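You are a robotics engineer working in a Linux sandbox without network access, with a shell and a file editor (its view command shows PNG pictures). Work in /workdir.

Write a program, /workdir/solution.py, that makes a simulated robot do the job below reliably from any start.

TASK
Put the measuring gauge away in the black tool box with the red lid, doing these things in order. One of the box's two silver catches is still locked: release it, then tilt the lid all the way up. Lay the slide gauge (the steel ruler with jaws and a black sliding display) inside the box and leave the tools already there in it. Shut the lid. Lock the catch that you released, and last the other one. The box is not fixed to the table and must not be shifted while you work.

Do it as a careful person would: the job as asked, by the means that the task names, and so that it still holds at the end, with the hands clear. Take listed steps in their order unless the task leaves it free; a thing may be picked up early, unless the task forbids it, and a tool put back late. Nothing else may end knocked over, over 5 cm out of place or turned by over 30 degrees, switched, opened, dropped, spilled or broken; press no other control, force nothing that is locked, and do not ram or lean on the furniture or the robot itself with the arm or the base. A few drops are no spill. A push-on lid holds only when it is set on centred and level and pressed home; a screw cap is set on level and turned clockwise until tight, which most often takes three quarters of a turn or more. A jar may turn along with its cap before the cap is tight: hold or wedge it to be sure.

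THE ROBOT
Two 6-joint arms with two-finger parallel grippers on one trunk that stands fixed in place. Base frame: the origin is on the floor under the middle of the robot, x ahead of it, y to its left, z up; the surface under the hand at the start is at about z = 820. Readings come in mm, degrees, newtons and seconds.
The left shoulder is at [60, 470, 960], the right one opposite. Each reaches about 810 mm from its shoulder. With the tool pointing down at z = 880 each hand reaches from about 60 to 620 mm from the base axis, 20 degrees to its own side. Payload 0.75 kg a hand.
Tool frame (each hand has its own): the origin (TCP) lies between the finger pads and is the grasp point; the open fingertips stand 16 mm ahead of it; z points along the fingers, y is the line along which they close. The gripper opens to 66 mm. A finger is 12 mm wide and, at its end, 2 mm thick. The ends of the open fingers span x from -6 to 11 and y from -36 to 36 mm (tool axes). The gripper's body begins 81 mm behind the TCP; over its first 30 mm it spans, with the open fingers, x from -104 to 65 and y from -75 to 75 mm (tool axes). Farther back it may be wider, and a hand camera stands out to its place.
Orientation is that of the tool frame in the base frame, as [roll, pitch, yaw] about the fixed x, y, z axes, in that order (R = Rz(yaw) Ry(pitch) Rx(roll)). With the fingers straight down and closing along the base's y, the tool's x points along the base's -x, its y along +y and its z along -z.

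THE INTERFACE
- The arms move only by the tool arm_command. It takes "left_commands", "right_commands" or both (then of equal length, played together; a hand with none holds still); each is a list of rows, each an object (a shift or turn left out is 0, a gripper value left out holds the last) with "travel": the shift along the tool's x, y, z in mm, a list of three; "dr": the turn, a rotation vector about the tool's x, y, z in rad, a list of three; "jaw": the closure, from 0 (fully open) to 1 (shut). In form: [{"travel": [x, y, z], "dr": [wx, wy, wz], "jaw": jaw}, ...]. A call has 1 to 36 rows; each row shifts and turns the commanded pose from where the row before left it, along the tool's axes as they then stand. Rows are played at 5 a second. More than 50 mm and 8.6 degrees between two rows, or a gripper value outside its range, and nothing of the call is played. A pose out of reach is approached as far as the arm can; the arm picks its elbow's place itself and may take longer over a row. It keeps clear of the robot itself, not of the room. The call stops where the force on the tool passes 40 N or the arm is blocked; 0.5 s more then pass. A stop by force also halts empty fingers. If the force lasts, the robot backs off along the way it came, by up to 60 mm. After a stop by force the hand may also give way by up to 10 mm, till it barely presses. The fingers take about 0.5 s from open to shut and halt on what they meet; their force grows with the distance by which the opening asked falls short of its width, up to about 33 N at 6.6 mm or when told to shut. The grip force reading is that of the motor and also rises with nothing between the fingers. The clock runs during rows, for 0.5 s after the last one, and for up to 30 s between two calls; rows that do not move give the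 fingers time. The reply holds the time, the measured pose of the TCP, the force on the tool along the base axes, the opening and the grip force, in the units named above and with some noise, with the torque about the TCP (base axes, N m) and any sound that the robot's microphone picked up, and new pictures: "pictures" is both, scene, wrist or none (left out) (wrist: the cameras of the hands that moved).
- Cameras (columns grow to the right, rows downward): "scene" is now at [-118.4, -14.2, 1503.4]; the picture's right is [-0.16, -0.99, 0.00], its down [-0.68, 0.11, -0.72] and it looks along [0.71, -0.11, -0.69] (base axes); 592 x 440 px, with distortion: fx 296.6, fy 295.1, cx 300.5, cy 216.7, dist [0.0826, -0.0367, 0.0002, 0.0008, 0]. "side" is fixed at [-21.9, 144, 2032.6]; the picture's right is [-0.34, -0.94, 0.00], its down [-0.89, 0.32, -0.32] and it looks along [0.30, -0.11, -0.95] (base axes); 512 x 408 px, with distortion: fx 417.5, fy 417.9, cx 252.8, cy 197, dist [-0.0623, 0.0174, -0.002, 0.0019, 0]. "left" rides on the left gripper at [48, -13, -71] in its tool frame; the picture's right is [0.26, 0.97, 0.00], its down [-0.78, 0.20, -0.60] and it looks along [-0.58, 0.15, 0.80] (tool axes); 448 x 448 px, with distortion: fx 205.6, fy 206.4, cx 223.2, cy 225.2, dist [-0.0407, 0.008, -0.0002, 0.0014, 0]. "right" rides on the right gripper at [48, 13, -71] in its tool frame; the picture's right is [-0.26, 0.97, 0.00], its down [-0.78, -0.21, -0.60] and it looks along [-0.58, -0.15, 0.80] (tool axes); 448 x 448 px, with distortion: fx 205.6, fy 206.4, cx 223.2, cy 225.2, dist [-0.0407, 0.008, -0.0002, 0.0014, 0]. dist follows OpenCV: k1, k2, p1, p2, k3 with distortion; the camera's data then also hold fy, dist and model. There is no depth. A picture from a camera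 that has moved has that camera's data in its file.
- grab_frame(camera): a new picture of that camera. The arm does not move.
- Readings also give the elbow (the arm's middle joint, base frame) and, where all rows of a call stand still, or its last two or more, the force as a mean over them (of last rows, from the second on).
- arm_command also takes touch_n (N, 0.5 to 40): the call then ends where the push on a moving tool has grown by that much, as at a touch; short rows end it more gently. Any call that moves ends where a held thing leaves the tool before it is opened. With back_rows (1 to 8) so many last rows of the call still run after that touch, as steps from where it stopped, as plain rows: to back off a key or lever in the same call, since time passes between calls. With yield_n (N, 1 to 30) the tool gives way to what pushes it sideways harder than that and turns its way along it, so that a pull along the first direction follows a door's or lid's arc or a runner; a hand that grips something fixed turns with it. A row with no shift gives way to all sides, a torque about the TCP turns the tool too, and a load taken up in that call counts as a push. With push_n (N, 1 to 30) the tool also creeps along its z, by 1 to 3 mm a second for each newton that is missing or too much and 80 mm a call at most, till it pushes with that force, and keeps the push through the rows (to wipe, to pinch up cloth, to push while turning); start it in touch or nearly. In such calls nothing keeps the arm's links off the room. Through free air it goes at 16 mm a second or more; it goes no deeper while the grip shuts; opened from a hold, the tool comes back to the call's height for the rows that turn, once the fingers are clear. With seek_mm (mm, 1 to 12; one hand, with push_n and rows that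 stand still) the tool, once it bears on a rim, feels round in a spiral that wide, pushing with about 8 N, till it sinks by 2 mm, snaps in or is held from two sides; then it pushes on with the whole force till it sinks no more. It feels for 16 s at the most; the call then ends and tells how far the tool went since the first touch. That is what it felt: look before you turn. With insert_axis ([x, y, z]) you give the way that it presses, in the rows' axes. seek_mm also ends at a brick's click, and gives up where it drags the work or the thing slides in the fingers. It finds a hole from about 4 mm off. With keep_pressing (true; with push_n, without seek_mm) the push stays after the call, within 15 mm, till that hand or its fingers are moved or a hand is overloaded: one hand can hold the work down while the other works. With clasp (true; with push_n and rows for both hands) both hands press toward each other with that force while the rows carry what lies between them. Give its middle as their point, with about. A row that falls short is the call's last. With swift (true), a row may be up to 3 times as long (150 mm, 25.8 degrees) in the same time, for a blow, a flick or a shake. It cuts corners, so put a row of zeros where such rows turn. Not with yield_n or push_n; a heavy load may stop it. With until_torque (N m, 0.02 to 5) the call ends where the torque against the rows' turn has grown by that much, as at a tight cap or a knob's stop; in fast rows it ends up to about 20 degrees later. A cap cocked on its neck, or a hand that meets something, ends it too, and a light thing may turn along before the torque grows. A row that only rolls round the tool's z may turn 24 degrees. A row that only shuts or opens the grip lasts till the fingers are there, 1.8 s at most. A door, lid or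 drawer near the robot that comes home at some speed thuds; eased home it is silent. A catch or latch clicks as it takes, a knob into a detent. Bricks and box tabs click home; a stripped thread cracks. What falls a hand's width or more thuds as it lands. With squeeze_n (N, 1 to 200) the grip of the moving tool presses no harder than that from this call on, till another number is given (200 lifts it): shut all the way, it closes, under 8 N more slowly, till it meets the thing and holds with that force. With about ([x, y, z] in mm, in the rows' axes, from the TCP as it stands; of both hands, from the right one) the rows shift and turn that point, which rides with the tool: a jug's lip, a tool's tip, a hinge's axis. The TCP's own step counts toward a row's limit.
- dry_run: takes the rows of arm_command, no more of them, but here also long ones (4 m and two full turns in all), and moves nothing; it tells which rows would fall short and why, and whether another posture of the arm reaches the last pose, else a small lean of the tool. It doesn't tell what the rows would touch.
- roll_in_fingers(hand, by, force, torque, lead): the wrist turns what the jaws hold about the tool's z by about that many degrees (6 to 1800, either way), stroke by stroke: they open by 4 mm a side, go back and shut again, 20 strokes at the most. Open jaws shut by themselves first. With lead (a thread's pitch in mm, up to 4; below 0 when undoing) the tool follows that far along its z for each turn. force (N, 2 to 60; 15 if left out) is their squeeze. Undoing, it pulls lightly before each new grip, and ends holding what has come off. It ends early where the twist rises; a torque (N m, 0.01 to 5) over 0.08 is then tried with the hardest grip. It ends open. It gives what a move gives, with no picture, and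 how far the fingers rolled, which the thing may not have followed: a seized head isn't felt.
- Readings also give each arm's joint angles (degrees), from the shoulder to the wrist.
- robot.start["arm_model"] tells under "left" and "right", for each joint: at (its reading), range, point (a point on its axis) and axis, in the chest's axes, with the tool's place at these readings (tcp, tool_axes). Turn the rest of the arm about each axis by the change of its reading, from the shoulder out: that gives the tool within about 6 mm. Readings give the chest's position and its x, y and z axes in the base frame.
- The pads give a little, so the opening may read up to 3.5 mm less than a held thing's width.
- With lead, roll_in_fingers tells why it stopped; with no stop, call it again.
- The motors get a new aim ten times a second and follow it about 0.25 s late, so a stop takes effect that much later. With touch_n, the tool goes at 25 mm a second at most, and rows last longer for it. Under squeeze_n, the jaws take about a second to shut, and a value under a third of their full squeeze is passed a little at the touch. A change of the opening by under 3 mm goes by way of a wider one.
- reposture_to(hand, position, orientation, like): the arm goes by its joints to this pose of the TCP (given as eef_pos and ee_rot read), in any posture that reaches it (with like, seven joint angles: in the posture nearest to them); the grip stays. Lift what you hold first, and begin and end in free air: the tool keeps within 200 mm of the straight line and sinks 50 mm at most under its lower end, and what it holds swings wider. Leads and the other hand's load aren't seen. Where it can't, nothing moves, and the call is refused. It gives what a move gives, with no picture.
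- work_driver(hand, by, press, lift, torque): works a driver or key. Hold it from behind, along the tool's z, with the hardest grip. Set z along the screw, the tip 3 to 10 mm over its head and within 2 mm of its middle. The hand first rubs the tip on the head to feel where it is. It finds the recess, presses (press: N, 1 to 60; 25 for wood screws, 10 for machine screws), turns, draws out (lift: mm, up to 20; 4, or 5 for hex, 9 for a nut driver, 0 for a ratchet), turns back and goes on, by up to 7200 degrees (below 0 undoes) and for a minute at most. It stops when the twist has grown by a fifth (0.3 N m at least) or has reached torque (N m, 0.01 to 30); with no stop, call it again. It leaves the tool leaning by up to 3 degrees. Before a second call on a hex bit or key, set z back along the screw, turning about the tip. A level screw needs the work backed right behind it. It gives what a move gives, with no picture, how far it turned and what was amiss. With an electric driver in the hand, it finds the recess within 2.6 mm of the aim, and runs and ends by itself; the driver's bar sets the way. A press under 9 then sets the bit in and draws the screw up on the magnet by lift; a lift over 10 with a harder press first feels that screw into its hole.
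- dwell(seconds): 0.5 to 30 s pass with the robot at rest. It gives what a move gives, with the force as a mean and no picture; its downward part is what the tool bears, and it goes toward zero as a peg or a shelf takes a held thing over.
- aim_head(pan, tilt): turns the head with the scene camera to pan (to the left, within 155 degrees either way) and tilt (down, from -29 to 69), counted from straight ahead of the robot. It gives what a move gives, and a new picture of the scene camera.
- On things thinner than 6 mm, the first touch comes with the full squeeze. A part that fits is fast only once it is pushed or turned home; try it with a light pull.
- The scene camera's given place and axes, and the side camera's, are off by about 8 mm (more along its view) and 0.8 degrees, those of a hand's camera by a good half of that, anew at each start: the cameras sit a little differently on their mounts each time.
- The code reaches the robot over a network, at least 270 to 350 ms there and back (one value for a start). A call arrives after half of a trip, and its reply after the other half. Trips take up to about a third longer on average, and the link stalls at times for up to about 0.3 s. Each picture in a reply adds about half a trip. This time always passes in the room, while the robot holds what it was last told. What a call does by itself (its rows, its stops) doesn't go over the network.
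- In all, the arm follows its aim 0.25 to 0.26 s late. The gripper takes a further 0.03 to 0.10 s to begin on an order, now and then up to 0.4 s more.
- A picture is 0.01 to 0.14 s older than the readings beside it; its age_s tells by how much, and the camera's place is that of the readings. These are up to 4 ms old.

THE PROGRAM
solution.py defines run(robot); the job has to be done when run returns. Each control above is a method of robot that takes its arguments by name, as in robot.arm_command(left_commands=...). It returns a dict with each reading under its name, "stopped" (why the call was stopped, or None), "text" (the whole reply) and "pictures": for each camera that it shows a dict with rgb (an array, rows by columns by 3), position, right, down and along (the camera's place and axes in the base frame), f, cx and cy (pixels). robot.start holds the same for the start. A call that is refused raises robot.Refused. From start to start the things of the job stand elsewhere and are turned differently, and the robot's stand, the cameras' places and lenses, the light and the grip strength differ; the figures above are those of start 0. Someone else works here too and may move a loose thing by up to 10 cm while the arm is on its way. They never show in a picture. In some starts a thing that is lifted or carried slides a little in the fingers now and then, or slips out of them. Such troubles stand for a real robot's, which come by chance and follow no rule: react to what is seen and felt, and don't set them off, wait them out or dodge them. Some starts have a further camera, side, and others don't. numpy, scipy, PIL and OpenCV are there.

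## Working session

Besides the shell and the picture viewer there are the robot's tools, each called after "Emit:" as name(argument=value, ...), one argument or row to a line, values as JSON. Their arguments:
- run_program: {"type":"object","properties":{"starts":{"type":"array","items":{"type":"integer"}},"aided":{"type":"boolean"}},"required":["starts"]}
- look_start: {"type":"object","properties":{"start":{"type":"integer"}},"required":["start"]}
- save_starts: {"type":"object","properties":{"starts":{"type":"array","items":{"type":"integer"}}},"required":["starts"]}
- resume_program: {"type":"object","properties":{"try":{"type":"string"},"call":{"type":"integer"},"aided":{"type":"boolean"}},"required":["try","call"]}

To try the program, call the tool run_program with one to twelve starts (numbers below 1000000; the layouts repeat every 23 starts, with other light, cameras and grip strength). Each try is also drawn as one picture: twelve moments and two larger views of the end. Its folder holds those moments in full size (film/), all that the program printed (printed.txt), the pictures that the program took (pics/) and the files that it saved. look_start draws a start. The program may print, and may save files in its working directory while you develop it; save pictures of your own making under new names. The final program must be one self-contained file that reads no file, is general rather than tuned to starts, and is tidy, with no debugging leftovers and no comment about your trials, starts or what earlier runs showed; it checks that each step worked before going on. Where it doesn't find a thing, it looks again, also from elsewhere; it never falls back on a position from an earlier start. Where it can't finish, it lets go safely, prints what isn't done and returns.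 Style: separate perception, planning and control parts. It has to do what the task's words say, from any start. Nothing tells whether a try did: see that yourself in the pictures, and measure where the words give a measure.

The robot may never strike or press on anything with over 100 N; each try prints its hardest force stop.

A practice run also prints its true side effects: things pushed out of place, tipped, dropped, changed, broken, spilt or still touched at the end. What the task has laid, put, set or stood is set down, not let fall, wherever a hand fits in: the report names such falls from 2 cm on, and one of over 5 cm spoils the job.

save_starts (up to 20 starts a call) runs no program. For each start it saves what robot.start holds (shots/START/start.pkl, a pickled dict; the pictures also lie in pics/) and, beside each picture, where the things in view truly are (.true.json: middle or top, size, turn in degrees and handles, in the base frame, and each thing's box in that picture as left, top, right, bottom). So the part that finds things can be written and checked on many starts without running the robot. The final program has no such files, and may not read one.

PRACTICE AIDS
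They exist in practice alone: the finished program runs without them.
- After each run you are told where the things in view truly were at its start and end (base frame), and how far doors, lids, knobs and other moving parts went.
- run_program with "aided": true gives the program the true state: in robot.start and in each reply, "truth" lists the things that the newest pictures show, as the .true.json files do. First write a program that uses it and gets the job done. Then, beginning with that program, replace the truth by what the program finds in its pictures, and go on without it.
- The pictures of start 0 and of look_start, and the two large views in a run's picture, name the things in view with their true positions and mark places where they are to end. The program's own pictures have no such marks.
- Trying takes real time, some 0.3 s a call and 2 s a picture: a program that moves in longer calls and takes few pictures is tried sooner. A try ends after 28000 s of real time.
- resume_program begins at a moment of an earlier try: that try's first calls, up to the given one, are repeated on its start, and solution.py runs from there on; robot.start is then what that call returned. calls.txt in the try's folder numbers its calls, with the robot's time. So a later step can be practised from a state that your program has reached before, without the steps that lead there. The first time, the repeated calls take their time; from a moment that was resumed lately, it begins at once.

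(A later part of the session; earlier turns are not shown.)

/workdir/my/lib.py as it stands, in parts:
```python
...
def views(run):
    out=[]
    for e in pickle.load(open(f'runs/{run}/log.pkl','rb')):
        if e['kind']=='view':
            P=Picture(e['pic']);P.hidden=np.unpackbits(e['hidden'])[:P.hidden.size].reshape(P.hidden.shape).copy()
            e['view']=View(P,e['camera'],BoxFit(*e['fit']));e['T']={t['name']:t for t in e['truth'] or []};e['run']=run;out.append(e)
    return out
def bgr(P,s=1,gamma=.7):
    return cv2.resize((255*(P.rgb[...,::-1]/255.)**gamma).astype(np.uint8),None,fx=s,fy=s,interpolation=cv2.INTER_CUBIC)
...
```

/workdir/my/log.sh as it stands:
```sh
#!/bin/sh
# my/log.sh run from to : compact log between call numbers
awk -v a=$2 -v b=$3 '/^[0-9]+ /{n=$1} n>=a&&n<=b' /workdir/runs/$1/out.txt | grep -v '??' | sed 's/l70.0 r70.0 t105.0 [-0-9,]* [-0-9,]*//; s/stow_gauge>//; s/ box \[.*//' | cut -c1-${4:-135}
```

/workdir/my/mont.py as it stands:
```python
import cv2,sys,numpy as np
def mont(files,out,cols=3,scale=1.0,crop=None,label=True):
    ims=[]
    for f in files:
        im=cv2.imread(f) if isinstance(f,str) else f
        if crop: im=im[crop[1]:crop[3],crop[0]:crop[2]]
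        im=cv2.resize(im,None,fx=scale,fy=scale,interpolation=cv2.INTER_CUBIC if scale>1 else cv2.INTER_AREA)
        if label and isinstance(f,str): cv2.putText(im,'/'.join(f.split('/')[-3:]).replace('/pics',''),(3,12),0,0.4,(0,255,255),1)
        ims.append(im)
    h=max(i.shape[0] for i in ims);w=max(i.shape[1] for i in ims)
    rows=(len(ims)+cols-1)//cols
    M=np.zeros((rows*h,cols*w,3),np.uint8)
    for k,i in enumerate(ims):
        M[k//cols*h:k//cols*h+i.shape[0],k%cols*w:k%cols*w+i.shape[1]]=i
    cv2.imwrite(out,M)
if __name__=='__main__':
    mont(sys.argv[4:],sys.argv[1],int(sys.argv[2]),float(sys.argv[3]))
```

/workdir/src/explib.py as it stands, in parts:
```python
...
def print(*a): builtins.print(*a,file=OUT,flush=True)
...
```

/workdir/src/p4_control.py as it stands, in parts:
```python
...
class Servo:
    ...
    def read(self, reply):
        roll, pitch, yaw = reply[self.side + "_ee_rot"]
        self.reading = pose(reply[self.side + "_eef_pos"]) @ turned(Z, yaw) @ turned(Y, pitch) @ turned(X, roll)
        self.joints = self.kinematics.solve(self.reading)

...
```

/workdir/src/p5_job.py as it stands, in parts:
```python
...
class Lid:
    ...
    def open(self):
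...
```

Emit:
run_program(
  starts=[8,9,10,15,17,22,24,19],
  aided=true,
)

```text
start 8: the program ran to its end; ended at 416 s after 160 calls; force stops 0; side effects: none; picture: runs/013_start8/film.png
truly, at the start (base frame, mm): left catch middle [314.0, 130.0, 938.0], turned to 0.1 degrees (shut 0.0, open 70.0); tool box lid middle [426.0, 20.0, 978.0], turned to -0.0 degrees (shut 0.0, open 105.0); slide gauge middle [280.0, -383.0, 826.0], turned -99.0 degrees; right catch middle [300.0, -90.0, 912.0], turned to 70.0 degrees (shut 0.0, open 70.0); sliding jaw middle [306.0, -325.0, 828.0], slid to 0.0 (shut 0.0, open 125.0); spray bottle trigger middle [630.0, -519.0, 1000.0], turned to -0.0 degrees (shut 0.0, open 20.0); spray bottle middle [620.0, -490.0, 932.0], turned 110.0 degrees; folded tyre middle [598.0, 598.0, 857.0], turned -91.0 degrees
truly, at the end (base frame, mm): left catch middle [314.0, 130.0, 938.0], turned to 0.1 degrees (shut 0.0, open 70.0); tool box lid middle [426.0, 20.0, 978.0], turned to -0.0 degrees (shut 0.0, open 105.0); slide gauge middle [451.0, 88.0, 830.0], turned 86.0 degrees; right catch middle [314.0, -90.0, 938.0], turned to 0.1 degrees (shut 0.0, open 70.0); spray bottle trigger middle [630.0, -519.0, 1000.0], turned to -0.0 degrees (shut 0.0, open 20.0); spray bottle middle [620.0, -490.0, 932.0], turned 110.0 degrees
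truly, parts that move: left catch turns from 0 (shut) to 70 (open) degrees: 0.1 at the start, 0.1 to 70 on the way, 0.1 at the end; tool box lid turns from 0 (shut) to 105 (open) degrees: -0 at the start, -0 to 105 on the way, -0 at the end; right catch turns from 0 (shut) to 70 (open) degrees: 70 at the start, 0.1 to 70 on the way, 0.1 at the end; sliding jaw slides from 0 (shut) to 125 (open) mm: 0 at the start, 0 to 0 on the way, 0 at the end; spray bottle trigger turns from 0 (shut) to 20 (open) degrees: -0 at the start, -0 to -0 on the way, -0 at the end; red rebound knob turns from 0 (shut) to 180 (open) degrees: 0 at the start, 0 to 0 on the way, 0 at the end

start 9: the program ran to its end; ended at 420 s after 157 calls; force stops 0; side effects: none; picture: runs/013_start9/film.png
truly, at the start (base frame, mm): left catch middle [265.0, 180.0, 938.0], turned to 0.1 degrees (shut 0.0, open 70.0); tool box lid middle [377.0, 70.0, 978.0], turned to -0.0 degrees (shut 0.0, open 105.0); slide gauge middle [432.0, -369.0, 826.0], turned -80.0 degrees; right catch middle [251.0, -40.0, 912.0], turned to 70.0 degrees (shut 0.0, open 70.0); spray bottle trigger middle [630.0, -469.0, 1000.0], turned to -0.0 degrees (shut 0.0, open 20.0); sliding jaw middle [438.0, -306.0, 828.0], slid to 0.0 (shut 0.0, open 125.0); spray bottle middle [620.0, -440.0, 932.0], turned 110.0 degrees
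truly, at the end (base frame, mm): left catch middle [265.0, 180.0, 938.0], turned to 0.1 degrees (shut 0.0, open 70.0); tool box lid middle [377.0, 70.0, 978.0], turned to -0.0 degrees (shut 0.0, open 105.0); slide gauge middle [406.0, 126.0, 830.0], turned 86.0 degrees; right catch middle [265.0, -40.0, 938.0], turned to 0.1 degrees (shut 0.0, open 70.0); spray bottle trigger middle [630.0, -469.0, 1000.0], turned to -0.0 degrees (shut 0.0, open 20.0); spray bottle middle [620.0, -440.0, 932.0], turned 110.0 degrees
truly, parts that move: left catch turns from 0 (shut) to 70 (open) degrees: 0.1 at the start, 0.1 to 70 on the way, 0.1 at the end; tool box lid turns from 0 (shut) to 105 (open) degrees: -0 at the start, -0 to 105 on the way, -0 at the end; right catch turns from 0 (shut) to 70 (open) degrees: 70 at the start, 0.1 to 70 on the way, 0.1 at the end; spray bottle trigger turns from 0 (shut) to 20 (open) degrees: -0 at the start, -0 to -0 on the way, -0 at the end; sliding jaw slides from 0 (shut) to 125 (open) mm: 0 at the start, 0 to 0 on the way, 0 at the end; red rebound knob turns from 0 (shut) to 180 (open) degrees: 0 at the start, 0 to 0 on the way, 0 at the end

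start 10: the program ran to its end; ended at 419 s after 160 calls; force stops 0; side effects: none; picture: runs/013_start10/film.png
truly, at the start (base frame, mm): left catch middle [321.0, 180.0, 938.0], turned to 0.1 degrees (shut 0.0, open 70.0); tool box lid middle [433.0, 70.0, 978.0], turned to -0.0 degrees (shut 0.0, open 105.0); slide gauge middle [469.0, -415.0, 826.0], turned -4.0 degrees; right catch middle [307.0, -40.0, 912.0], turned to 70.0 degrees (shut 0.0, open 70.0); sliding jaw middle [409.0, -394.0, 828.0], slid to 0.0 (shut 0.0, open 125.0)
truly, at the end (base frame, mm): left catch middle [323.0, 179.0, 938.0], turned to 0.1 degrees (shut 0.0, open 70.0); tool box lid middle [434.0, 69.0, 978.0], turned to -0.0 degrees (shut 0.0, open 105.0); slide gauge middle [450.0, 105.0, 830.0], turned 90.0 degrees; right catch middle [322.0, -41.0, 938.0], turned to 0.1 degrees (shut 0.0, open 70.0)
truly, parts that move: left catch turns from 0 (shut) to 70 (open) degrees: 0.1 at the start, 0.1 to 70 on the way, 0.1 at the end; tool box lid turns from 0 (shut) to 105 (open) degrees: -0 at the start, -0 to 105 on the way, -0 at the end; right catch turns from 0 (shut) to 70 (open) degrees: 70 at the start, 0.1 to 70 on the way, 0.1 at the end; sliding jaw slides from 0 (shut) to 125 (open) mm: 0 at the start, 0 to 0 on the way, 0 at the end; spray bottle trigger turns from 0 (shut) to 20 (open) degrees: -0 at the start, -0 to -0 on the way, -0 at the end; red rebound knob turns from 0 (shut) to 180 (open) degrees: 0 at the start, 0 to 0 on the way, 0 at the end

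start 15: the program ran to its end; ended at 455 s after 180 calls; force stops 0; side effects: none; picture: runs/013_start15/film.png
truly, at the start (base frame, mm): left catch middle [346.0, 288.0, 938.0], turned to 0.1 degrees (shut 0.0, open 70.0); tool box lid middle [458.0, 178.0, 978.0], turned to -0.0 degrees (shut 0.0, open 105.0); slide gauge middle [327.0, -321.0, 826.0], turned -140.0 degrees; right catch middle [332.0, 68.0, 912.0], turned to 70.0 degrees (shut 0.0, open 70.0); spray bottle trigger middle [630.0, -519.0, 1000.0], turned to -0.0 degrees (shut 0.0, open 20.0); sliding jaw middle [385.0, -295.0, 828.0], slid to 0.0 (shut 0.0, open 125.0); spray bottle middle [620.0, -490.0, 932.0], turned 110.0 degrees; folded tyre middle [598.0, 598.0, 857.0], turned -91.0 degrees; tool box middle [459.0, 178.0, 882.0], turned -90.0 degrees
truly, at the end (base frame, mm): left catch middle [347.0, 288.0, 938.0], turned to 0.1 degrees (shut 0.0, open 70.0); tool box lid middle [458.0, 178.0, 978.0], turned to -0.0 degrees (shut 0.0, open 105.0); slide gauge middle [483.0, 206.0, 830.0], turned 82.0 degrees; right catch middle [347.0, 68.0, 938.0], turned to 0.1 degrees (shut 0.0, open 70.0); spray bottle trigger middle [630.0, -519.0, 1000.0], turned to -0.0 degrees (shut 0.0, open 20.0); spray bottle middle [620.0, -490.0, 932.0], turned 110.0 degrees; folded tyre middle [598.0, 598.0, 857.0], turned -91.0 degrees
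truly, parts that move: left catch turns from 0 (shut) to 70 (open) degrees: 0.1 at the start, 0.1 to 70 on the way, 0.1 at the end; tool box lid turns from 0 (shut) to 105 (open) degrees: -0 at the start, -0 to 105 on the way, -0 at the end; right catch turns from 0 (shut) to 70 (open) degrees: 70 at the start, 0.1 to 70 on the way, 0.1 at the end; spray bottle trigger turns from 0 (shut) to 20 (open) degrees: -0 at the start, -0 to -0 on the way, -0 at the end; sliding jaw slides from 0 (shut) to 125 (open) mm: 0 at the start, 0 to 0 on the way, 0 at the end

start 17: the program ran to its end; ended at 514 s after 198 calls; force stops 0; side effects: none; picture: runs/013_start17/film.png
truly, at the start (base frame, mm): left catch middle [346.0, 167.0, 938.0], turned to 0.1 degrees (shut 0.0, open 70.0); tool box lid middle [458.0, 57.0, 978.0], turned to -0.0 degrees (shut 0.0, open 105.0); slide gauge middle [474.0, -266.0, 826.0], turned -38.0 degrees; right catch middle [332.0, -53.0, 912.0], turned to 70.0 degrees (shut 0.0, open 70.0); spray bottle trigger middle [630.0, -519.0, 1000.0], turned to -0.0 degrees (shut 0.0, open 20.0); spray bottle middle [620.0, -490.0, 932.0], turned 110.0 degrees; folded tyre middle [598.0, 598.0, 857.0], turned -91.0 degrees; sliding jaw middle [437.0, -215.0, 828.0], slid to 0.0 (shut 0.0, open 125.0)
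truly, at the end (base frame, mm): left catch middle [345.0, 160.0, 938.0], turned to 0.1 degrees (shut 0.0, open 70.0); tool box lid middle [456.0, 50.0, 978.0], turned to -0.0 degrees (shut 0.0, open 105.0); slide gauge middle [479.0, 84.0, 830.0], turned 86.0 degrees; right catch middle [345.0, -60.0, 938.0], turned to 0.1 degrees (shut 0.0, open 70.0); spray bottle trigger middle [630.0, -519.0, 1000.0], turned to -0.0 degrees (shut 0.0, open 20.0); spray bottle middle [620.0, -490.0, 932.0], turned 110.0 degrees; folded tyre middle [598.0, 598.0, 857.0], turned -91.0 degrees
truly, parts that move: left catch turns from 0 (shut) to 70 (open) degrees: 0.1 at the start, 0.1 to 70 on the way, 0.1 at the end; tool box lid turns from 0 (shut) to 105 (open) degrees: -0 at the start, -0 to 105 on the way, -0 at the end; right catch turns from 0 (shut) to 70 (open) degrees: 70 at the start, 0.1 to 70 on the way, 0.1 at the end; spray bottle trigger turns from 0 (shut) to 20 (open) degrees: -0 at the start, -0 to -0 on the way, -0 at the end; sliding jaw slides from 0 (shut) to 125 (open) mm: 0 at the start, 0 to 0.9 on the way, 0.7 at the end; red rebound knob turns from 0 (shut) to 180 (open) degrees: 0 at the start, 0 to 0 on the way, 0 at the end

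start 22: the program ran to its end; ended at 400 s after 151 calls; force stops 0; side effects: none; picture: runs/013_start22/film.png
truly, at the start (base frame, mm): left catch middle [346.0, 99.0, 938.0], turned to 0.1 degrees (shut 0.0, open 70.0); tool box lid middle [458.0, -11.0, 978.0], turned to -0.0 degrees (shut 0.0, open 105.0); slide gauge middle [428.0, -443.0, 826.0], turned -145.0 degrees; right catch middle [332.0, -121.0, 912.0], turned to 70.0 degrees (shut 0.0, open 70.0); spray bottle trigger middle [630.0, -519.0, 1000.0], turned to -0.0 degrees (shut 0.0, open 20.0); sliding jaw middle [488.0, -423.0, 828.0], slid to 0.0 (shut 0.0, open 125.0); spray bottle middle [620.0, -490.0, 932.0], turned 110.0 degrees; folded tyre middle [598.0, 598.0, 857.0], turned -91.0 degrees
truly, at the end (base frame, mm): left catch middle [346.0, 99.0, 938.0], turned to 0.1 degrees (shut 0.0, open 70.0); tool box lid middle [458.0, -11.0, 978.0], turned to -0.0 degrees (shut 0.0, open 105.0); slide gauge middle [440.0, -1.0, 830.0], turned -98.0 degrees; right catch middle [347.0, -121.0, 938.0], turned to 0.1 degrees (shut 0.0, open 70.0); spray bottle trigger middle [630.0, -519.0, 1000.0], turned to -0.0 degrees (shut 0.0, open 20.0); spray bottle middle [620.0, -490.0, 932.0], turned 110.0 degrees
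truly, parts that move: left catch turns from 0 (shut) to 70 (open) degrees: 0.1 at the start, 0.1 to 70 on the way, 0.1 at the end; tool box lid turns from 0 (shut) to 105 (open) degrees: -0 at the start, -0 to 105 on the way, -0 at the end; right catch turns from 0 (shut) to 70 (open) degrees: 70 at the start, 0.1 to 70 on the way, 0.1 at the end; spray bottle trigger turns from 0 (shut) to 20 (open) degrees: -0 at the start, -0 to -0 on the way, -0 at the end; sliding jaw slides from 0 (shut) to 125 (open) mm: 0 at the start, 0 to 0 on the way, -0 at the end; red rebound knob turns from 0 (shut) to 180 (open) degrees: 0 at the start, 0 to 0 on the way, 0 at the end

start 24: the program ran to its end; ended at 405 s after 154 calls; force stops 0; side effects: none; picture: runs/013_start24/film.png
truly, at the start (base frame, mm): left catch middle [346.0, 203.0, 938.0], turned to 0.1 degrees (shut 0.0, open 70.0); tool box lid middle [458.0, 93.0, 978.0], turned to -0.0 degrees (shut 0.0, open 105.0); slide gauge middle [316.0, -217.0, 826.0], turned 142.0 degrees; right catch middle [332.0, -17.0, 912.0], turned to 70.0 degrees (shut 0.0, open 70.0); spray bottle trigger middle [630.0, -519.0, 1000.0], turned to -0.0 degrees (shut 0.0, open 20.0); sliding jaw middle [353.0, -268.0, 828.0], slid to 0.0 (shut 0.0, open 125.0); spray bottle middle [620.0, -490.0, 932.0], turned 110.0 degrees; folded tyre middle [598.0, 598.0, 857.0], turned -91.0 degrees
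truly, at the end (base frame, mm): left catch middle [347.0, 203.0, 938.0], turned to 0.1 degrees (shut 0.0, open 70.0); tool box lid middle [458.0, 93.0, 978.0], turned to -0.0 degrees (shut 0.0, open 105.0); slide gauge middle [477.0, 106.0, 830.0], turned 92.0 degrees; right catch middle [346.0, -17.0, 938.0], turned to 0.1 degrees (shut 0.0, open 70.0); spray bottle trigger middle [630.0, -519.0, 1000.0], turned to -0.0 degrees (shut 0.0, open 20.0); spray bottle middle [620.0, -490.0, 932.0], turned 110.0 degrees
truly, parts that move: left catch turns from 0 (shut) to 70 (open) degrees: 0.1 at the start, 0.1 to 70 on the way, 0.1 at the end; tool box lid turns from 0 (shut) to 105 (open) degrees: -0 at the start, -0 to 105 on the way, -0 at the end; right catch turns from 0 (shut) to 70 (open) degrees: 70 at the start, 0.1 to 70 on the way, 0.1 at the end; spray bottle trigger turns from 0 (shut) to 20 (open) degrees: -0 at the start, -0 to -0 on the way, -0 at the end; sliding jaw slides from 0 (shut) to 125 (open) mm: 0 at the start, 0 to 0 on the way, 0 at the end; red rebound knob turns from 0 (shut) to 180 (open) degrees: 0 at the start, 0 to 0 on the way, 0 at the end

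start 19: the program ran to its end; ended at 402 s after 160 calls; force stops 0; side effects: none; picture: runs/013_start19/film.png
truly, at the start (base frame, mm): left catch middle [346.0, 107.0, 938.0], turned to 0.1 degrees (shut 0.0, open 70.0); tool box lid middle [458.0, -3.0, 978.0], turned to -0.0 degrees (shut 0.0, open 105.0); slide gauge middle [286.0, -435.0, 826.0], turned -62.0 degrees; right catch middle [332.0, -113.0, 912.0], turned to 70.0 degrees (shut 0.0, open 70.0); sliding jaw middle [273.0, -373.0, 828.0], slid to 0.0 (shut 0.0, open 125.0); folded tyre middle [598.0, 398.0, 857.0], turned -91.0 degrees; spray bottle trigger middle [630.0, -719.0, 1000.0], turned to -0.0 degrees (shut 0.0, open 20.0)
truly, at the end (base frame, mm): left catch middle [347.0, 107.0, 938.0], turned to 0.1 degrees (shut 0.0, open 70.0); tool box lid middle [458.0, -3.0, 978.0], turned to -0.0 degrees (shut 0.0, open 105.0); slide gauge middle [489.0, 41.0, 830.0], turned 82.0 degrees; right catch middle [346.0, -113.0, 938.0], turned to 0.1 degrees (shut 0.0, open 70.0); folded tyre middle [598.0, 398.0, 857.0], turned -91.0 degrees; spray bottle trigger middle [630.0, -719.0, 1000.0], turned to -0.0 degrees (shut 0.0, open 20.0)
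truly, parts that move: left catch turns from 0 (shut) to 70 (open) degrees: 0.1 at the start, 0.1 to 70 on the way, 0.1 at the end; tool box lid turns from 0 (shut) to 105 (open) degrees: -0 at the start, -0 to 105 on the way, -0 at the end; right catch turns from 0 (shut) to 70 (open) degrees: 70 at the start, 0.1 to 70 on the way, 0.1 at the end; sliding jaw slides from 0 (shut) to 125 (open) mm: 0 at the start, 0 to 0 on the way, 0 at the end; spray bottle trigger turns from 0 (shut) to 20 (open) degrees: -0 at the start, -0 to -0 on the way, -0 at the end; red rebound knob turns from 0 (shut) to 180 (open) degrees: 0 at the start, 0 to 0 on the way, 0 at the end
```

```bash
cd /workdir && cp -r src old/src_v4 && cat > my/ev.sh <<'EOF'
#!/bin/sh
# my/ev.sh 013 : notable events of a batch
for d in /workdir/runs/$1_start*; do echo "$(basename $d) $(grep -c plan_carriage $d/out.txt)pl $(tail -1 $d/out.txt | cut -c1-40) $(head -c 200 $d/printed.txt)"; grep -E "TROUBLE|CRASH|!!|plan_rake \(" $d/out.txt | grep -v "click None" | cut -c1-150; done
EOF
chmod +x my/ev.sh; my/ev.sh 013; my/log.sh 013_start17 56 125 | grep -v "VIEW\|plan_route\|plan_rake" | cut -c1-118 | head -100
```

```text
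013_start10 1pl cpu 27.93 
013_start15 2pl cpu 38.06 
013_start17 3pl cpu 46.53 
   !! 90 None stopped in row 9 (right hand): the held thing left the tool; the commanded pose is now the measured one
   TROUBLE 90 stow>pick>move the gauge slipped out of the right hand
013_start19 2pl cpu 22.98 
013_start22 1pl cpu 21.67 
013_start24 1pl cpu 25.6 
013_start8 1pl cpu 24.59 
013_start9 1pl cpu 27.58 
   !! 112 thud None
56 stow>overlook>travel l [0,-22,183] e [-2.0,1.9,-2.4] F [-19,16,-7] el54  G474,-266,826 y-38.0 t0
    plan_carriage right point [-2.6,0.0,-9.7] x [-9.7,0.0,2.6] to (0.0, 75.0)
58 pick>hover>park l [-162,414,323] e [-0.4,-1.3,1.5] F [10,-1,9] el90  G474,-266,826 y-38.0 t0
59 pick>hover>travel r [-17,-276,76] e [-1.1,-0.6,-1.9] F [-15,-8,0] el77  G474,-266,826 y-38.0 t0
    find_gauge [-25.6,-269.2,13.8] -38.48 tilt [-0.2,0.1]
61 pick>close_in>move r [-17,-275,31] e [2.6,-0.9,3.0] F [3,2,6] el82  G474,-266,826 y-38.0 t0
    find_gauge [-25.4,-269.3,14.5] -38.46 tilt [0.2,0.2]
63 pick>close_in>move r [-19,-274,10] e [0.3,0.0,0.3] F [2,1,6] el84  G474,-266,826 y-38.0 t0
    find_gauge [-25.1,-269.4,15.3] -38.38 tilt [0.6,0.3]
65 pick>close_in>move r [-21,-276,4] e [-1.9,-1.1,-0.4] F [-16,-10,6] el84  G474,-266,826 y-38.0 t0
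66 grip (1.0,) 31.0 33.8 [-20.4,-274.6,3.6]  G473,-267,826 y-38.0 t0
    hold tip [-56.0,0.0,2.7] point [-15.0,0.0]
67 stow>pick>move r [-24,-276,11] e [-4.9,-1.7,-10.4] F [-1,0,-10] el84  G470,-268,833 y-38.0 t1
68 stow>pick>move r [-19,-275,80] e [0.1,-1.1,-1.4] F [2,1,-11] el78  G474,-268,897 y-39.0 t5
    find_gauge [-23.7,-271.8,91.0] -38.63 tilt [-3.2,0.5]
    hold tip [-56.9,0.5,2.1] point [-11.2,-0.5]
    plan_laying [18.5,-408.0,0.0] -30.0
70 stow>lay>travel r [-27,-377,82] e [3.3,1.7,4.5] F [18,6,-3] el92  G473,-365,902 y-30.0 t1
    find_gauge [-34.0,-374.8,92.0] -29.76 tilt [-0.2,0.3]
    hold tip [-56.9,0.5,1.7] point [-10.8,-0.2]
72 stow>lay>move r [-32,-380,39] e [-1.9,-0.7,-1.1] F [2,-1,5] el97  G467,-367,859 y-30.0 t1
    find_gauge [-39.0,-376.7,48.4] -30.16 tilt [-0.3,0.8]
    hold tip [-56.8,0.3,1.8] point [-10.4,-1.1]
74 lay>set_down>move r [-31,-380,12] e [-0.3,-0.5,0.2] F [3,0,5] el98  G469,-367,833 y-30.0 t1
75 lay>set_down>move r [-30,-378,5] e [1.0,1.7,8.9] F [0,-1,20] el99  G470,-364,826 y-29.0 t0
76 grip (0.3,) 46.1 0.0 [-29.6,-377.4,4.7]  G470,-364,826 y-29.0 t0
77 lay>set_down>move r [-31,-377,42] e [-0.5,2.1,1.7] F [-1,0,-10] el97  G470,-364,826 y-29.0 t0
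78 lay>set_down>move r [-31,-380,77] e [-0.6,-0.5,0.4] F [1,1,-9] el93  G470,-364,826 y-29.0 t0
79 grip (0.0,) 66.1 0.0 [-31.1,-379.8,77.7]  G470,-364,826 y-29.0 t0
    find_gauge [-36.7,-374.1,13.6] -29.64 tilt [-0.8,0.3]
    plan_carriage right point [4.2,0.0,-9.1] x [9.1,-0.0,4.2] to (110.0, 55.0)
81 pick>hover>travel r [-29,-379,83] e [0.4,-0.9,3.3] F [13,9,-2] el114  G470,-364,826 y-29.0 t0
    find_gauge [-36.0,-373.1,10.0] -29.64 tilt [-0.2,0.3]
83 pick>close_in>move r [-30,-377,25] e [-0.5,-0.2,-0.5] F [2,1,6] el118  G470,-364,826 y-29.0 t0
    find_gauge [-35.7,-374.0,14.0] -29.61 tilt [-0.8,-0.4]
85 pick>close_in>move r [-29,-379,9] e [-0.6,-1.0,-0.1] F [0,1,7] el118  G470,-364,826 y-29.0 t0
    find_gauge [-35.9,-374.0,14.5] -29.54 tilt [-0.8,-0.4]
87 pick>close_in>move r [-30,-380,5] e [-1.2,-1.7,0.9] F [-12,-8,9] el118  G470,-364,826 y-29.0 t0
88 grip (1.0,) 31.0 32.8 [-29.7,-376.7,4.5]  G471,-363,826 y-30.0 t0
    hold tip [-56.0,0.0,3.5] point [25.0,0.0]
89 stow>pick>move r [-31,-377,17] e [-2.4,1.1,-3.7] F [0,0,-13] el118  G469,-363,839 y-30.0 t0
   !! 90 None stopped in row 9 (right hand): the held thing left the tool; the commanded pose is now the measured one
   TROUBLE 90 stow>pick>move the gauge slipped out of the right hand
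91 grip (0.0,) 66.1 0.0 [-27.5,-377.4,83.8]  G459,-369,826 y-29.0 t0
    find_gauge [-47.5,-379.8,10.5] -28.81 tilt [0.2,0.2]
    plan_carriage right point [4.2,0.0,-9.1] x [9.1,-0.0,4.2] to (110.0, 55.0)
93 pick>hover>travel r [-38,-382,79] e [2.3,1.2,2.4] F [13,9,-2] el117  G459,-369,826 y-29.0 t0
    find_gauge [-46.5,-380.0,12.7] -28.86 tilt [-0.7,-0.3]
95 pick>close_in>move r [-40,-383,26] e [-0.2,0.3,-2.2] F [2,2,8] el120  G459,-369,826 y-29.0 t0
    find_gauge [-47.0,-380.1,13.8] -28.8 tilt [-0.7,-0.3]
97 pick>close_in>move r [-41,-384,9] e [-0.5,-0.3,0.2] F [2,1,6] el121  G459,-369,826 y-29.0 t0
    find_gauge [-47.0,-380.0,15.0] -28.8 tilt [-1.2,-0.5]
99 pick>close_in>move r [-41,-384,4] e [-0.7,-0.2,0.0] F [-11,-4,9] el121  G459,-369,826 y-29.0 t0
100 grip (1.0,) 31.0 33.0 [-39.1,-382.7,4.3]  G460,-368,826 y-29.0 t0
    hold tip [-56.0,0.0,3.5] point [25.0,0.0]
101 stow>pick>move r [-43,-383,20] e [-2.4,0.9,-1.2] F [0,-1,-13] el121  G457,-368,842 y-29.0 t1
102 stow>pick>move r [-40,-384,81] e [0.0,0.2,-0.2] F [1,0,-12] el116  G459,-370,903 y-30.0 t1
    find_gauge [-45.9,-379.5,92.4] -29.68 tilt [-2.3,-0.5]
    hold tip [-56.5,-0.5,1.7] point [25.8,0.4]
    plan_laying [0.9,31.9,4.0] 86.0
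105 stow>lay>travel r [-10,-74,153] e [-4.7,-1.8,-7.0] F [-18,-18,-6] el49  G473,38,967 y87.0 t6
    find_gauge [-9.6,-80.0,162.8] 86.35 tilt [-4.0,-0.1]
    hold tip [-56.7,-0.3,2.5] point [28.5,0.7]
107 stow>lay>move r [-3,-25,42] e [0.2,-0.1,-2.9] F [-16,-16,1] el50  G479,87,856 y87.0 t5
    find_gauge [-3.2,-31.1,50.5] 86.34 tilt [-2.8,-0.6]
    hold tip [-56.7,-0.3,3.5] point [31.3,1.2]
109 lay>set_down>move r [-4,-23,16] e [-1.7,1.2,-1.3] F [2,3,5] el56  G478,89,833 y86.0 t2
110 lay>set_down>move r [-2,-22,11] e [1.0,3.0,9.6] F [1,1,10] el56  G480,91,830 y86.0 t0
111 grip (0.3,) 46.1 0.0 [-1.5,-21.5,11.1]  G481,91,830 y86.0 t0
112 lay>set_down>move r [0,-27,42] e [3.0,-1.9,-3.3] F [0,0,-8] el54  G481,91,830 y86.0 t0
113 lay>set_down>move r [-5,-82,158] e [-0.3,-0.1,1.4] F [2,2,-8] el59  G479,84,830 y86.0 t0
114 grip (0.0,) 66.1 0.0 [-4.3,-82.2,158.2]  G479,84,830 y86.0 t0
    find_gauge [-3.5,-27.9,15.8] 86.1 tilt [0.7,0.1]
116 shut>park r [-165,-527,328] e [-3.6,-1.3,3.7] F [11,1,8] el91  G479,84,830 y86.0 t0
117 shut>wait_at>travel l [172,246,263] e [7.0,6.7,-2.4] F [-28,-3,-3] el47  G479,84,830 y86.0 t0
120 shut>wait_at>travel r [-168,-22,210] e [-4.1,1.0,0.7] F [0,3,5] el98  G479,84,830 y86.0 t0
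121 shut>engage>move l [171,217,254] e [5.7,1.9,-11.9] F [32,3,0] el49  G479,84,830 y86.0 t0
123 shut>engage>move l [167,208,260] e [1.8,0.0,-5.6] F [13,1,-4] el49  G479,84,830 y86.0 t0
124 engage>settle>move l [165,208,263] e [-0.3,-0.2,-3.0] F [-3,0,-8] el49  G479,84,830 y86.0 t0
125 engage>settle>move l [165,208,266] e [-0.6,-0.4,0.7] F [-2,0,-5] el49  G479,84,830 y86.0 t0
```

```bash
cd /workdir && my/log.sh 013_start9 110 112 110; for s in 8 10 15 22; do grep "finish>swing" runs/013_start$s/out.txt | tail -2 | cut -c1-100; done; grep -B1 "thud" runs/013_start9/calls.txt; sed -n 110,113p runs/013_start9/calls.txt; echo; grep -h "hold tip" runs/013*/out.txt | grep -v "\-56.0,0.0" | awk '{print $3 $5}' | tr '\n' ' '; echo; my/log.sh 013_start19 54 72 110 | grep -v "VIEW\|plan_r"
```

```text
110 finish>swing>move r [-100,1,202] e [-0.4,-0.6,4.2] F [1,2,4] el87 l70.0 r70.0 t12.6 277,180 277,-40 G406,1
111 finish>swing>move r [-104,2,174] e [-0.6,0.1,2.0] F [1,4,4] el89 l70.0 r70.0 t4.9 277,180 277,-40 G406,126
   !! 112 thud None
112 finish>swing>move r [-105,2,149] e [-1.1,0.7,4.1] F [0,1,5] el89 l70.0 r70.0 t-0.0 277,180 277,-40 G406,12
110 finish>swing>move r [-104,2,174] e [-1.0,0.2,1.0] F [2,2,5] el102 l70.0 r70.0 t4.7 326,130 326,-
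111 finish>swing>move r [-105,3,148] e [-0.8,1.5,2.9] F [0,2,4] el102 l70.0 r70.0 t-0.0 326,130 326,
111 finish>swing>move r [-103,1,173] e [-0.0,-0.3,1.6] F [2,4,3] el86 l70.0 r70.0 t4.6 334,179 334,-
112 finish>swing>move r [-104,3,150] e [-0.2,1.1,5.2] F [0,1,5] el87 l70.0 r70.0 t-0.0 334,179 334,-
134 finish>swing>move l [-102,0,170] e [0.8,1.2,-0.8] F [2,-1,6] el143 l70.0 r70.0 t4.0 358,288 358,
135 finish>swing>move l [-104,-2,147] e [-0.2,-0.5,2.1] F [2,-3,8] el144 l70.0 r70.0 t-0.0 358,288 3
109 finish>swing>move r [-103,1,174] e [0.1,-0.7,1.5] F [3,4,5] el107 l70.0 r70.0 t5.0 358,99 358,-1
110 finish>swing>move r [-104,2,148] e [-0.3,0.7,2.9] F [2,3,6] el108 l70.0 r70.0 t-0.0 358,99 358,-
110 292.9 s arm_command
111 295.0 s arm_command
112 299.9 s arm_command
113 302.5 s arm_command

[-56.5,-0.4,1.5][25.2,0.1] [-56.2,-0.2,1.3][26.9,0.6] [-56.2,-0.2,1.4][27.6,0.8] [-54.6,-0.3,-1.8][0.9,0.3] [-54.9,-0.2,-2.6][0.5,-0.1] [-54.4,-0.1,-2.0][1.4,0.4] [-55.8,-0.3,0.1][-10.4,-0.2] [-55.7,-0.4,-0.3][-10.5,-0.6] [-55.8,-0.5,0.0][-10.9,-1.1] [-56.9,0.5,2.1][-11.2,-0.5] [-56.9,0.5,1.7][-10.8,-0.2] [-56.8,0.3,1.8][-10.4,-1.1] [-56.5,-0.5,1.7][25.8,0.4] [-56.7,-0.3,2.5][28.5,0.7] [-56.7,-0.3,3.5][31.3,1.2] [-53.6,-0.5,1.4][15.4,-0.3] [-53.6,-0.4,2.6][18.3,-0.3] [-53.6,-0.3,2.7][18.9,0.3] [-56.5,0.4,1.0][-30.5,0.7] [-56.4,0.3,0.8][-31.1,0.4] [-56.2,0.4,1.2][-29.4,0.7] [-56.4,0.3,1.6][29.2,0.5] [-57.4,0.6,2.3][28.7,0.8] [-64.2,2.0,7.6][29.2,6.4] [-56.2,0.2,0.3][19.7,0.3] [-56.1,0.3,0.4][19.8,0.6] [-55.7,0.1,0.2][20.5,0.1] [-55.4,-0.6,0.7][21.3,-0.2] [-55.3,-0.5,0.2][20.6,-0.4] [-55.3,-0.3,0.1][20.7,0.3] 
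54 search>views>park r [-169,-464,330] e [-7.6,2.0,5.3] F [11,0,8] el91  G286,-435,826 y-62.0 t0
    find_bottle [139.6,-652.3]
    find_gauge [-183.9,-370.4,12.0] -61.0 tilt [0.0,0.0]
    find_bottle [141.5,-656.4]
58 stow>overlook>travel r [15,-4,192] e [0.6,-1.5,-4.6] F [-14,-19,-6] el50  G286,-435,826 y-62.0 t0
    plan_carriage right point [2.6,0.0,-9.7] x [9.7,-0.0,2.6] to (110.0, 55.0)
60 pick>hover>travel r [-177,-375,79] e [1.8,1.4,3.6] F [0,2,7] el136  G286,-435,826 y-62.0 t0
    find_gauge [-186.0,-368.5,14.7] -61.97 tilt [0.3,-0.0]
62 pick>close_in>move r [-182,-376,30] e [0.2,-0.6,0.9] F [2,-1,8] el141  G268,-486,826 y-76.0 t0
    find_gauge [-187.9,-418.8,15.6] -76.05 tilt [-0.2,0.2]
64 pick>close_in>move r [-182,-374,80] e [0.1,1.3,-0.2] F [2,0,-11] el136  G268,-486,826 y-76.0 t0
    find_gauge [-187.7,-419.3,12.8] -75.94 tilt [0.0,0.2]
    plan_carriage right point [2.6,0.0,-9.7] x [9.7,-0.0,2.6] to (110.0, 55.0)
66 pick>hover>travel r [-188,-425,78] e [-2.7,1.8,-0.1] F [11,6,-4] el140  G268,-486,826 y-76.0 t0
    find_gauge [-187.5,-417.6,13.9] -75.93 tilt [0.4,-0.1]
68 pick>close_in>move r [-185,-427,29] e [0.7,-1.1,-0.0] F [2,-1,8] el144  G268,-486,826 y-76.0 t0
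    find_gauge [-188.1,-417.1,14.8] -75.89 tilt [0.5,0.1]
70 pick>close_in>move r [-187,-424,10] e [-0.5,0.5,0.5] F [2,0,8] el146  G268,-486,826 y-76.0 t0
    find_gauge [-187.9,-417.0,16.0] -75.83 tilt [0.1,-0.2]
72 pick>close_in>move r [-186,-426,5] e [0.2,-1.7,0.5] F [0,2,8] el146  G268,-486,826 y-76.0 t0
```

```bash
cd /workdir && awk '/plan_laying/{f=1} /shut>park/{f=0} f' runs/013_start24/out.txt | sed 's/l70.0 r70.0 t105.0//' | cut -c1-135; cat > my/b6.py <<'EOF'
exec(open('my/lib.py').read())
V=[e for e in views(sys.argv[1]) if eval(sys.argv[2])]
cv2.imwrite('my/a.png',np.hstack([bgr(e['view'].picture,.8)[:352,:360] for e in V]));print([e['n'] for e in V])
EOF
OMP_NUM_THREADS=1 python3 my/b6.py 013_start24 "'check_grasp' in e['where'] or 'views>look'==e['where'][-10:]"
```

```text
    plan_laying [7.8,19.5,4.0] 82.0
    plan_route 3 elbows [103.0,87.0,50.0]
70 stow>lay>travel r [-7,-91,151] e [-0.6,-1.5,-5.3] F [-19,-20,-7] el49  358,203 358,-17 G478,55,971 y82.0 t1
71 lay>check_grasp>look VIEW r fit 0.73 72 lid 105.0 jump [-0.6,0.6,1.7] box [454.3,100.7] 0.6
    find_gauge [-7.8,-96.8,163.2] 82.5 tilt [0.0,-0.4]
    hold tip [-57.4,0.6,2.3] point [28.7,0.8]
72 stow>lay>move r [0,-37,42] e [0.3,-0.1,-1.8] F [-16,-19,0] el39  358,203 358,-17 G487,107,854 y81.0 t6
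73 lay>check_grasp>look VIEW r fit 0.54 21 lid 105.0 jump [0.0,0.0,0.0] box [454.3,100.7] 0.6
    find_gauge [1.6,-37.1,46.9] 70.76 tilt [-1.5,-0.9]
    hold tip [-64.2,2.0,7.6] point [29.2,6.4]
74 lay>set_down>move r [-2,-44,23] e [1.2,0.3,1.5] F [-18,-17,0] el39  358,203 358,-17 G474,105,837 y93.0 t4
75 lay>set_down>move r [0,-43,12] e [2.9,1.1,6.6] F [4,2,8] el40  358,203 358,-17 G477,106,830 y92.0 t0
76 grip (0.3,) 46.2 0.0 [-0.3,-42.9,12.0]  358,203 358,-17 G477,106,830 y92.0 t0
77 lay>set_down>move r [-4,-46,38] e [-1.0,-1.6,-11.8] F [-3,-3,-8] el37  358,203 358,-17 G477,106,830 y92.0 t0
78 lay>set_down>move r [0,-98,161] e [-1.2,0.7,-0.3] F [-3,-3,-8] el39  358,203 358,-17 G477,106,830 y92.0 t0
79 grip (0.0,) 66.0 0.1 [1.0,-98.6,166.9]  358,203 358,-17 G477,106,830 y92.0 t0
80 search>views>look VIEW r fit 0.90 122 lid 105.0 jump [1.5,0.8,2.6] box [453.8,100.1] 0.5
    find_gauge [1.2,-56.4,34.4] 92.92 tilt [-0.5,0.3]
    plan_route 4 elbows [39.0,52.0,75.0,70.0]
82 shut>wait_at>travel r [157,-241,269] e [0.9,-3.3,2.5] F [-21,-6,-1] el70  358,203 358,-17 G477,106,830 y92.0 t0
83 shut>sight_box>look VIEW r fit 0.67 111 lid 105.0 jump [-0.8,-0.6,-0.0] box [454.0,100.3] 0.5
    plan_route 2 elbows [91.0,133.0]
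85 shut>wait_at>travel l [-164,22,208] e [-0.2,0.0,-1.4] F [0,-3,6] el132  358,203 358,-17 G477,106,830 y92.0 t0
86 shut>engage>move r [161,-215,267] e [-0.6,-0.8,1.6] F [-21,-8,0] el66  358,203 358,-17 G477,106,830 y92.0 t0
87 engage>sight_box>look VIEW r fit 0.82 126 lid 105.0 jump [0.2,0.0,-0.0] box [454.0,100.3] 0.5
88 shut>engage>move r [164,-208,266] e [0.8,-0.4,0.3] F [-23,-8,-1] el63  358,203 358,-17 G477,106,830 y92.0 t0
89 shut>engage>move r [171,-179,264] e [0.2,-0.5,-1.5] F [-24,-10,-1] el56  358,203 358,-17 G477,106,830 y92.0 t0
90 shut>engage>move r [173,-172,266] e [0.5,-0.5,0.7] F [-25,-11,-3] el54  358,203 358,-17 G477,106,830 y92.0 t0
91 shut>swing>move r [143,-172,274] e [3.5,-1.2,-1.2] F [27,10,-1] el64 l70.0 r70.0 t98.1 358,203 358,-17 G477,106,830 y92.0 t0
92 shut>swing>move r [107,-172,280] e [2.5,-1.7,1.0] F [22,8,-2] el73 l70.0 r70.0 t85.2 358,203 358,-17 G477,106,830 y92.0 t0
93 shut>swing>move r [67,-169,278] e [-3.0,1.5,3.5] F [21,8,-2] el82 l70.0 r70.0 t71.4 358,203 358,-17 G477,106,830 y92.0 t0
94 shut>swing>move r [34,-169,262] e [-2.8,1.2,-1.0] F [18,8,-4] el90 l70.0 r70.0 t50.1 358,203 358,-17 G477,106,830 y92.0 t0
95 shut>swing>move r [5,-169,245] e [-1.2,1.1,-0.2] F [17,9,-5] el96 l70.0 r70.0 t38.6 358,203 358,-17 G477,106,830 y92.0 t0
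96 shut>swing>move r [-19,-170,223] e [0.2,-0.3,2.0] F [2,4,4] el102 l70.0 r70.0 t27.1 358,203 358,-17 G477,106,830 y92.0 t0
97 shut>swing>move r [-39,-170,193] e [-0.0,0.1,-0.4] F [1,3,3] el106 l70.0 r70.0 t14.0 358,203 358,-17 G477,106,830 y92.0 t0
98 shut>measure>look VIEW l fit 0.85 210 lid 14.1 jump [-0.4,1.0,0.9] box [453.7,100.1] 0.6
99 shut>engage>move l [-141,15,201] e [0.7,1.1,-1.8] F [-4,13,0] el130 l70.0 r70.0 t13.6 358,203 358,-17 G477,106,830 y92.0 t0
100 engage>sight_box>look VIEW l fit 0.87 191 lid 13.8 jump [0.1,0.0,-0.0] box [453.5,100.2] 0.6
101 shut>engage>move l [-135,12,201] e [-0.1,0.4,-0.6] F [-5,12,1] el129 l70.0 r70.0 t13.4 358,203 358,-17 G477,106,830 y92.0 t0
102 shut>engage>move l [-108,1,198] e [-0.6,0.2,0.5] F [-7,12,2] el126 l70.0 r70.0 t13.3 358,203 358,-17 G477,106,830 y92.0 t0
103 shut>engage>move l [-99,-2,197] e [0.3,-0.1,0.0] F [-6,13,1] el125 l70.0 r70.0 t13.2 358,203 358,-17 G477,106,830 y92.0 t0
104 shut>swing>move l [-97,-2,202] e [-0.1,-0.0,-7.5] F [-2,1,-11] el124 l70.0 r70.0 t13.1 358,203 358,-17 G477,106,830 y92.0 t0
105 shut>swing>move l [-93,-2,214] e [-0.4,-0.2,-7.8] F [-3,1,-12] el123 l70.0 r70.0 t16.0 358,203 358,-17 G477,106,830 y92.0 t0
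106 swing>settle>move l [-92,-1,221] e [0.7,1.1,-0.4] F [1,-2,-12] el123 l70.0 r70.0 t18.1 358,203 358,-17 G477,106,830 y92.0 t0
107 shut>leave>move r [-37,-240,199] e [1.9,0.5,6.2] F [14,6,-7] el112 l70.0 r70.0 t18.8 358,203 358,-17 G477,106,830 y92.0 t0
108 finish>swing>move l [-98,-1,200] e [1.4,0.5,3.5] F [3,-2,4] el125 l70.0 r70.0 t12.3 358,203 358,-17 G477,106,830 y92.0 t0
109 finish>swing>move l [-103,-2,173] e [0.3,-0.1,1.8] F [3,-3,5] el126 l70.0 r70.0 t4.7 358,203 358,-17 G477,106,830 y92.0 t0
110 finish>swing>move l [-104,-3,147] e [-0.3,-1.4,2.3] F [2,-4,6] el127 l70.0 r70.0 t-0.0 358,203 358,-17 G477,106,830 y92.0 t0
111 finish>leave>move l [-169,21,156] e [0.3,-0.7,1.5] F [3,-13,-8] el135 l70.0 r70.0 t-0.0 358,203 358,-17 G477,106,830 y92.0 t0
112 shut>measure>look VIEW l fit 0.86 310 lid -0.0 jump [1.0,1.1,-1.4] box [452.7,99.8] 0.9
    plan_route 2 elbows [113.0,91.0]
113 lock>park r [-168,-558,326] e [-6.2,1.0,2.5] F [1,0,-10] el90 l70.0 r70.0 t-0.0 358,203 358,-17 G477,106,830 y92.0 t0
    plan_route 3 elbows [135.0,139.0,146.0]
115 lock>travel l [-184,111,77] e [2.1,0.7,-2.1] F [-1,-3,6] el145 l70.0 r70.0 t-0.0 358,203 358,-17 G477,106,830 y92.0 t0
116 lock>sight_box>look VIEW l fit 0.94 185 lid -0.0 jump [0.3,0.6,1.1] box [452.6,99.8] 0.9
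117 grip (1.0,) 0.0 20.1 [-183.0,113.2,77.4] l70.0 r70.0 t-0.0 358,203 358,-17 G477,106,830 y92.0 t0
118 lock>move l [-162,101,64] e [-0.7,-1.7,1.3] F [-3,10,6] el143 l70.0 r70.0 t-0.0 358,203 358,-17 G477,106,830 y92.0 t0
119 lock>settle>move l [-161,104,61] e [0.4,0.9,-1.1] F [-1,-5,3] el143 l70.0 r70.0 t-0.0 358,203 358,-17 G477,106,830 y92.0 t0
120 lock>move l [-141,103,72] e [1.1,-0.4,1.2] F [3,-12,-11] el143 l65.7 r70.0 t-0.0 358,203 358,-17 G477,106,830 y92.0 t0
121 lock>move l [-144,103,84] e [-0.9,-0.2,0.6] F [0,2,-11] el143 l55.4 r70.0 t-0.0 358,203 358,-17 G477,106,830 y92.0 t0
122 lock>move l [-142,103,97] e [-0.8,-0.3,1.0] F [-4,2,-11] el142 l40.5 r70.0 t-0.0 358,203 358,-17 G477,106,830 y92.0 t0
123 lock>move l [-136,103,107] e [0.2,-0.3,-0.2] F [-3,2,-11] el142 l26.6 r70.0 t-0.0 358,203 358,-17 G477,106,830 y92.0 t0
124 lock>move l [-132,103,113] e [-0.7,-0.0,0.2] F [-3,2,-11] el141 l17.6 r70.0 t-0.0 358,203 358,-17 G477,106,830 y92.0 t0
125 lock>move l [-129,103,117] e [0.3,0.1,1.1] F [-2,-3,-10] el141 l11.0 r70.0 t-0.0 358,203 358,-17 G477,106,830 y92.0 t0
126 lock>move l [-127,103,119] e [-0.0,-0.3,0.5] F [-3,2,-8] el141 l9.0 r70.0 t-0.0 358,203 358,-17 G477,106,830 y92.0 t0
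   !! 127 click None
127 lock>move l [-125,104,119] e [0.1,0.9,-0.5] F [-3,0,-11] el141 l0.1 r70.0 t-0.0 358,203 358,-17 G477,106,830 y92.0 t0
128 lock>move l [-167,103,116] e [0.4,-0.4,-1.6] F [4,-13,-8] el142 l0.1 r70.0 t-0.0 358,203 358,-17 G477,106,830 y92.0 t0
    plan_route 2 elbows [143.0,93.0]
130 lock>inspect>travel l [-175,75,251] e [-5.2,-4.4,0.9] F [0,1,-10] el93 l0.1 r70.0 t-0.0 358,203 358,-17 G477,106,830 y92.0 t0
131 grip (0.0,) 66.0 0.1 [-175.3,75.0,252.6] l0.1 r70.0 t-0.0 358,203 358,-17 G477,106,830 y92.0 t0
132 lock>inspect>look VIEW l fit 0.93 341 lid -0.0 jump [0.1,0.0,-1.1] box [452.5,100.0] 1.0
    measure_catch 0.0 0.73
    plan_route 2 elbows [93.0,91.0]
133 lock>park l [-166,374,325] e [-1.1,-2.8,3.6] F [1,-2,-8] el90 l0.1 r70.0 t-0.0 358,203 358,-17 G477,106,830 y92.0 t0
    plan_route 3 elbows [90.0,107.0,114.0]
135 lock>travel r [-183,-119,204] e [1.3,-1.1,-6.0] F [-1,1,5] el107 l0.1 r70.0 t-0.0 358,203 358,-17 G477,106,830 y92.0 t0
136 lock>travel r [-184,-118,80] e [0.4,0.1,-0.1] F [-1,4,5] el113 l0.1 r70.0 t-0.0 358,203 358,-17 G477,106,830 y92.0 t0
137 lock>sight_box>look VIEW r fit 0.95 201 lid -0.0 jump [-2.2,-0.2,-1.2] box [453.4,100.8] 1.2
138 grip (1.0,) 0.0 20.4 [-186.5,-119.9,76.3] l0.1 r70.0 t-0.0 358,203 358,-17 G477,106,830 y92.0 t0
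139 lock>move r [-164,-105,60] e [-1.7,-2.8,-2.3] F [-4,-14,3] el109 l0.1 r70.0 t-0.0 358,203 358,-17 G477,106,830 y92.0 t0
140 lock>settle>move r [-163,-101,61] e [-0.7,0.5,-1.1] F [-2,-13,5] el109 l0.1 r70.0 t-0.0 358,203 358,-17 G477,106,830 y92.0 t0
141 lock>move r [-142,-105,64] e [1.2,-2.8,-6.5] F [2,11,-8] el108 l0.1 r70.0 t-0.0 358,203 358,-17 G477,106,830 y92.0 t0
142 lock>move r [-145,-103,81] e [-0.5,-0.8,-3.0] F [1,1,-10] el108 l0.1 r55.8 t-0.0 358,203 358,-17 G477,106,830 y92.0 t0
143 lock>move r [-144,-102,95] e [-1.3,-0.2,-0.9] F [-2,-2,-10] el108 l0.1 r40.2 t-0.0 358,203 358,-17 G477,106,830 y92.0 t0
144 lock>move r [-138,-101,107] e [-0.4,0.5,0.3] F [-3,-3,-9] el107 l0.1 r24.5 t-0.0 358,203 358,-17 G477,106,830 y92.0 t0
145 lock>move r [-132,-101,116] e [0.7,1.0,2.3] F [-1,6,-8] el107 l0.1 r13.1 t-0.0 358,203 358,-17 G477,106,830 y92.0 t0
146 lock>move r [-131,-102,117] e [-0.7,0.3,0.4] F [-1,2,-6] el107 l0.1 r10.9 t-0.0 358,203 358,-17 G477,106,830 y92.0 t0
147 lock>move r [-129,-102,117] e [-0.4,-0.5,-1.0] F [0,3,-8] el107 l0.1 r9.0 t-0.0 358,203 358,-17 G477,106,830 y92.0 t0
   !! 148 click None
148 lock>move r [-126,-103,119] e [0.2,-1.4,-1.4] F [-1,-2,-8] el107 l0.1 r0.1 t-0.0 358,203 358,-17 G477,106,830 y92.0 t0
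149 lock>move r [-168,-101,118] e [0.8,1.2,0.5] F [4,16,-6] el108 l0.1 r0.1 t-0.0 358,203 358,-17 G477,106,830 y92.0 t0
    plan_route 2 elbows [109.0,52.0]
151 lock>inspect>travel r [-173,-77,248] e [-2.9,2.3,-1.7] F [-8,-18,-12] el52 l0.1 r0.1 t-0.0 358,203 358,-17 G477,106,830 y92.0 t0
152 grip (0.0,) 66.0 0.0 [-172.4,-77.5,253.1] l0.1 r0.1 t-0.0 358,203 358,-17 G477,106,830 y92.0 t0
153 lock>inspect>look VIEW r fit 0.89 329 lid -0.0 jump [0.6,0.7,-0.4] box [453.1,100.0] 1.1
    measure_catch 0.0 0.55
153 grip (0.0,) 66.0 0.1 [-168.0,375.3,329.6] l0.1 r0.1 t-0.0 358,203 358,-17 G477,106,830 y92.0 t0
    plan_route 2 elbows [51.0,91.0]
154 stand_back>park r [-167,-556,333] e [-3.4,2.0,9.2] F [10,0,10] el90 l0.1 r0.1 t-0.0 358,203 358,-17 G477,106,830 y92.0 t0
154 grip (0.0,) 66.0 0.1 [-167.3,-555.9,332.6] l0.1 r0.1 t-0.0 358,203 358,-17 G477,106,830 y92.0 t0
cpu 25.6
[69, 71, 73, 80]
```

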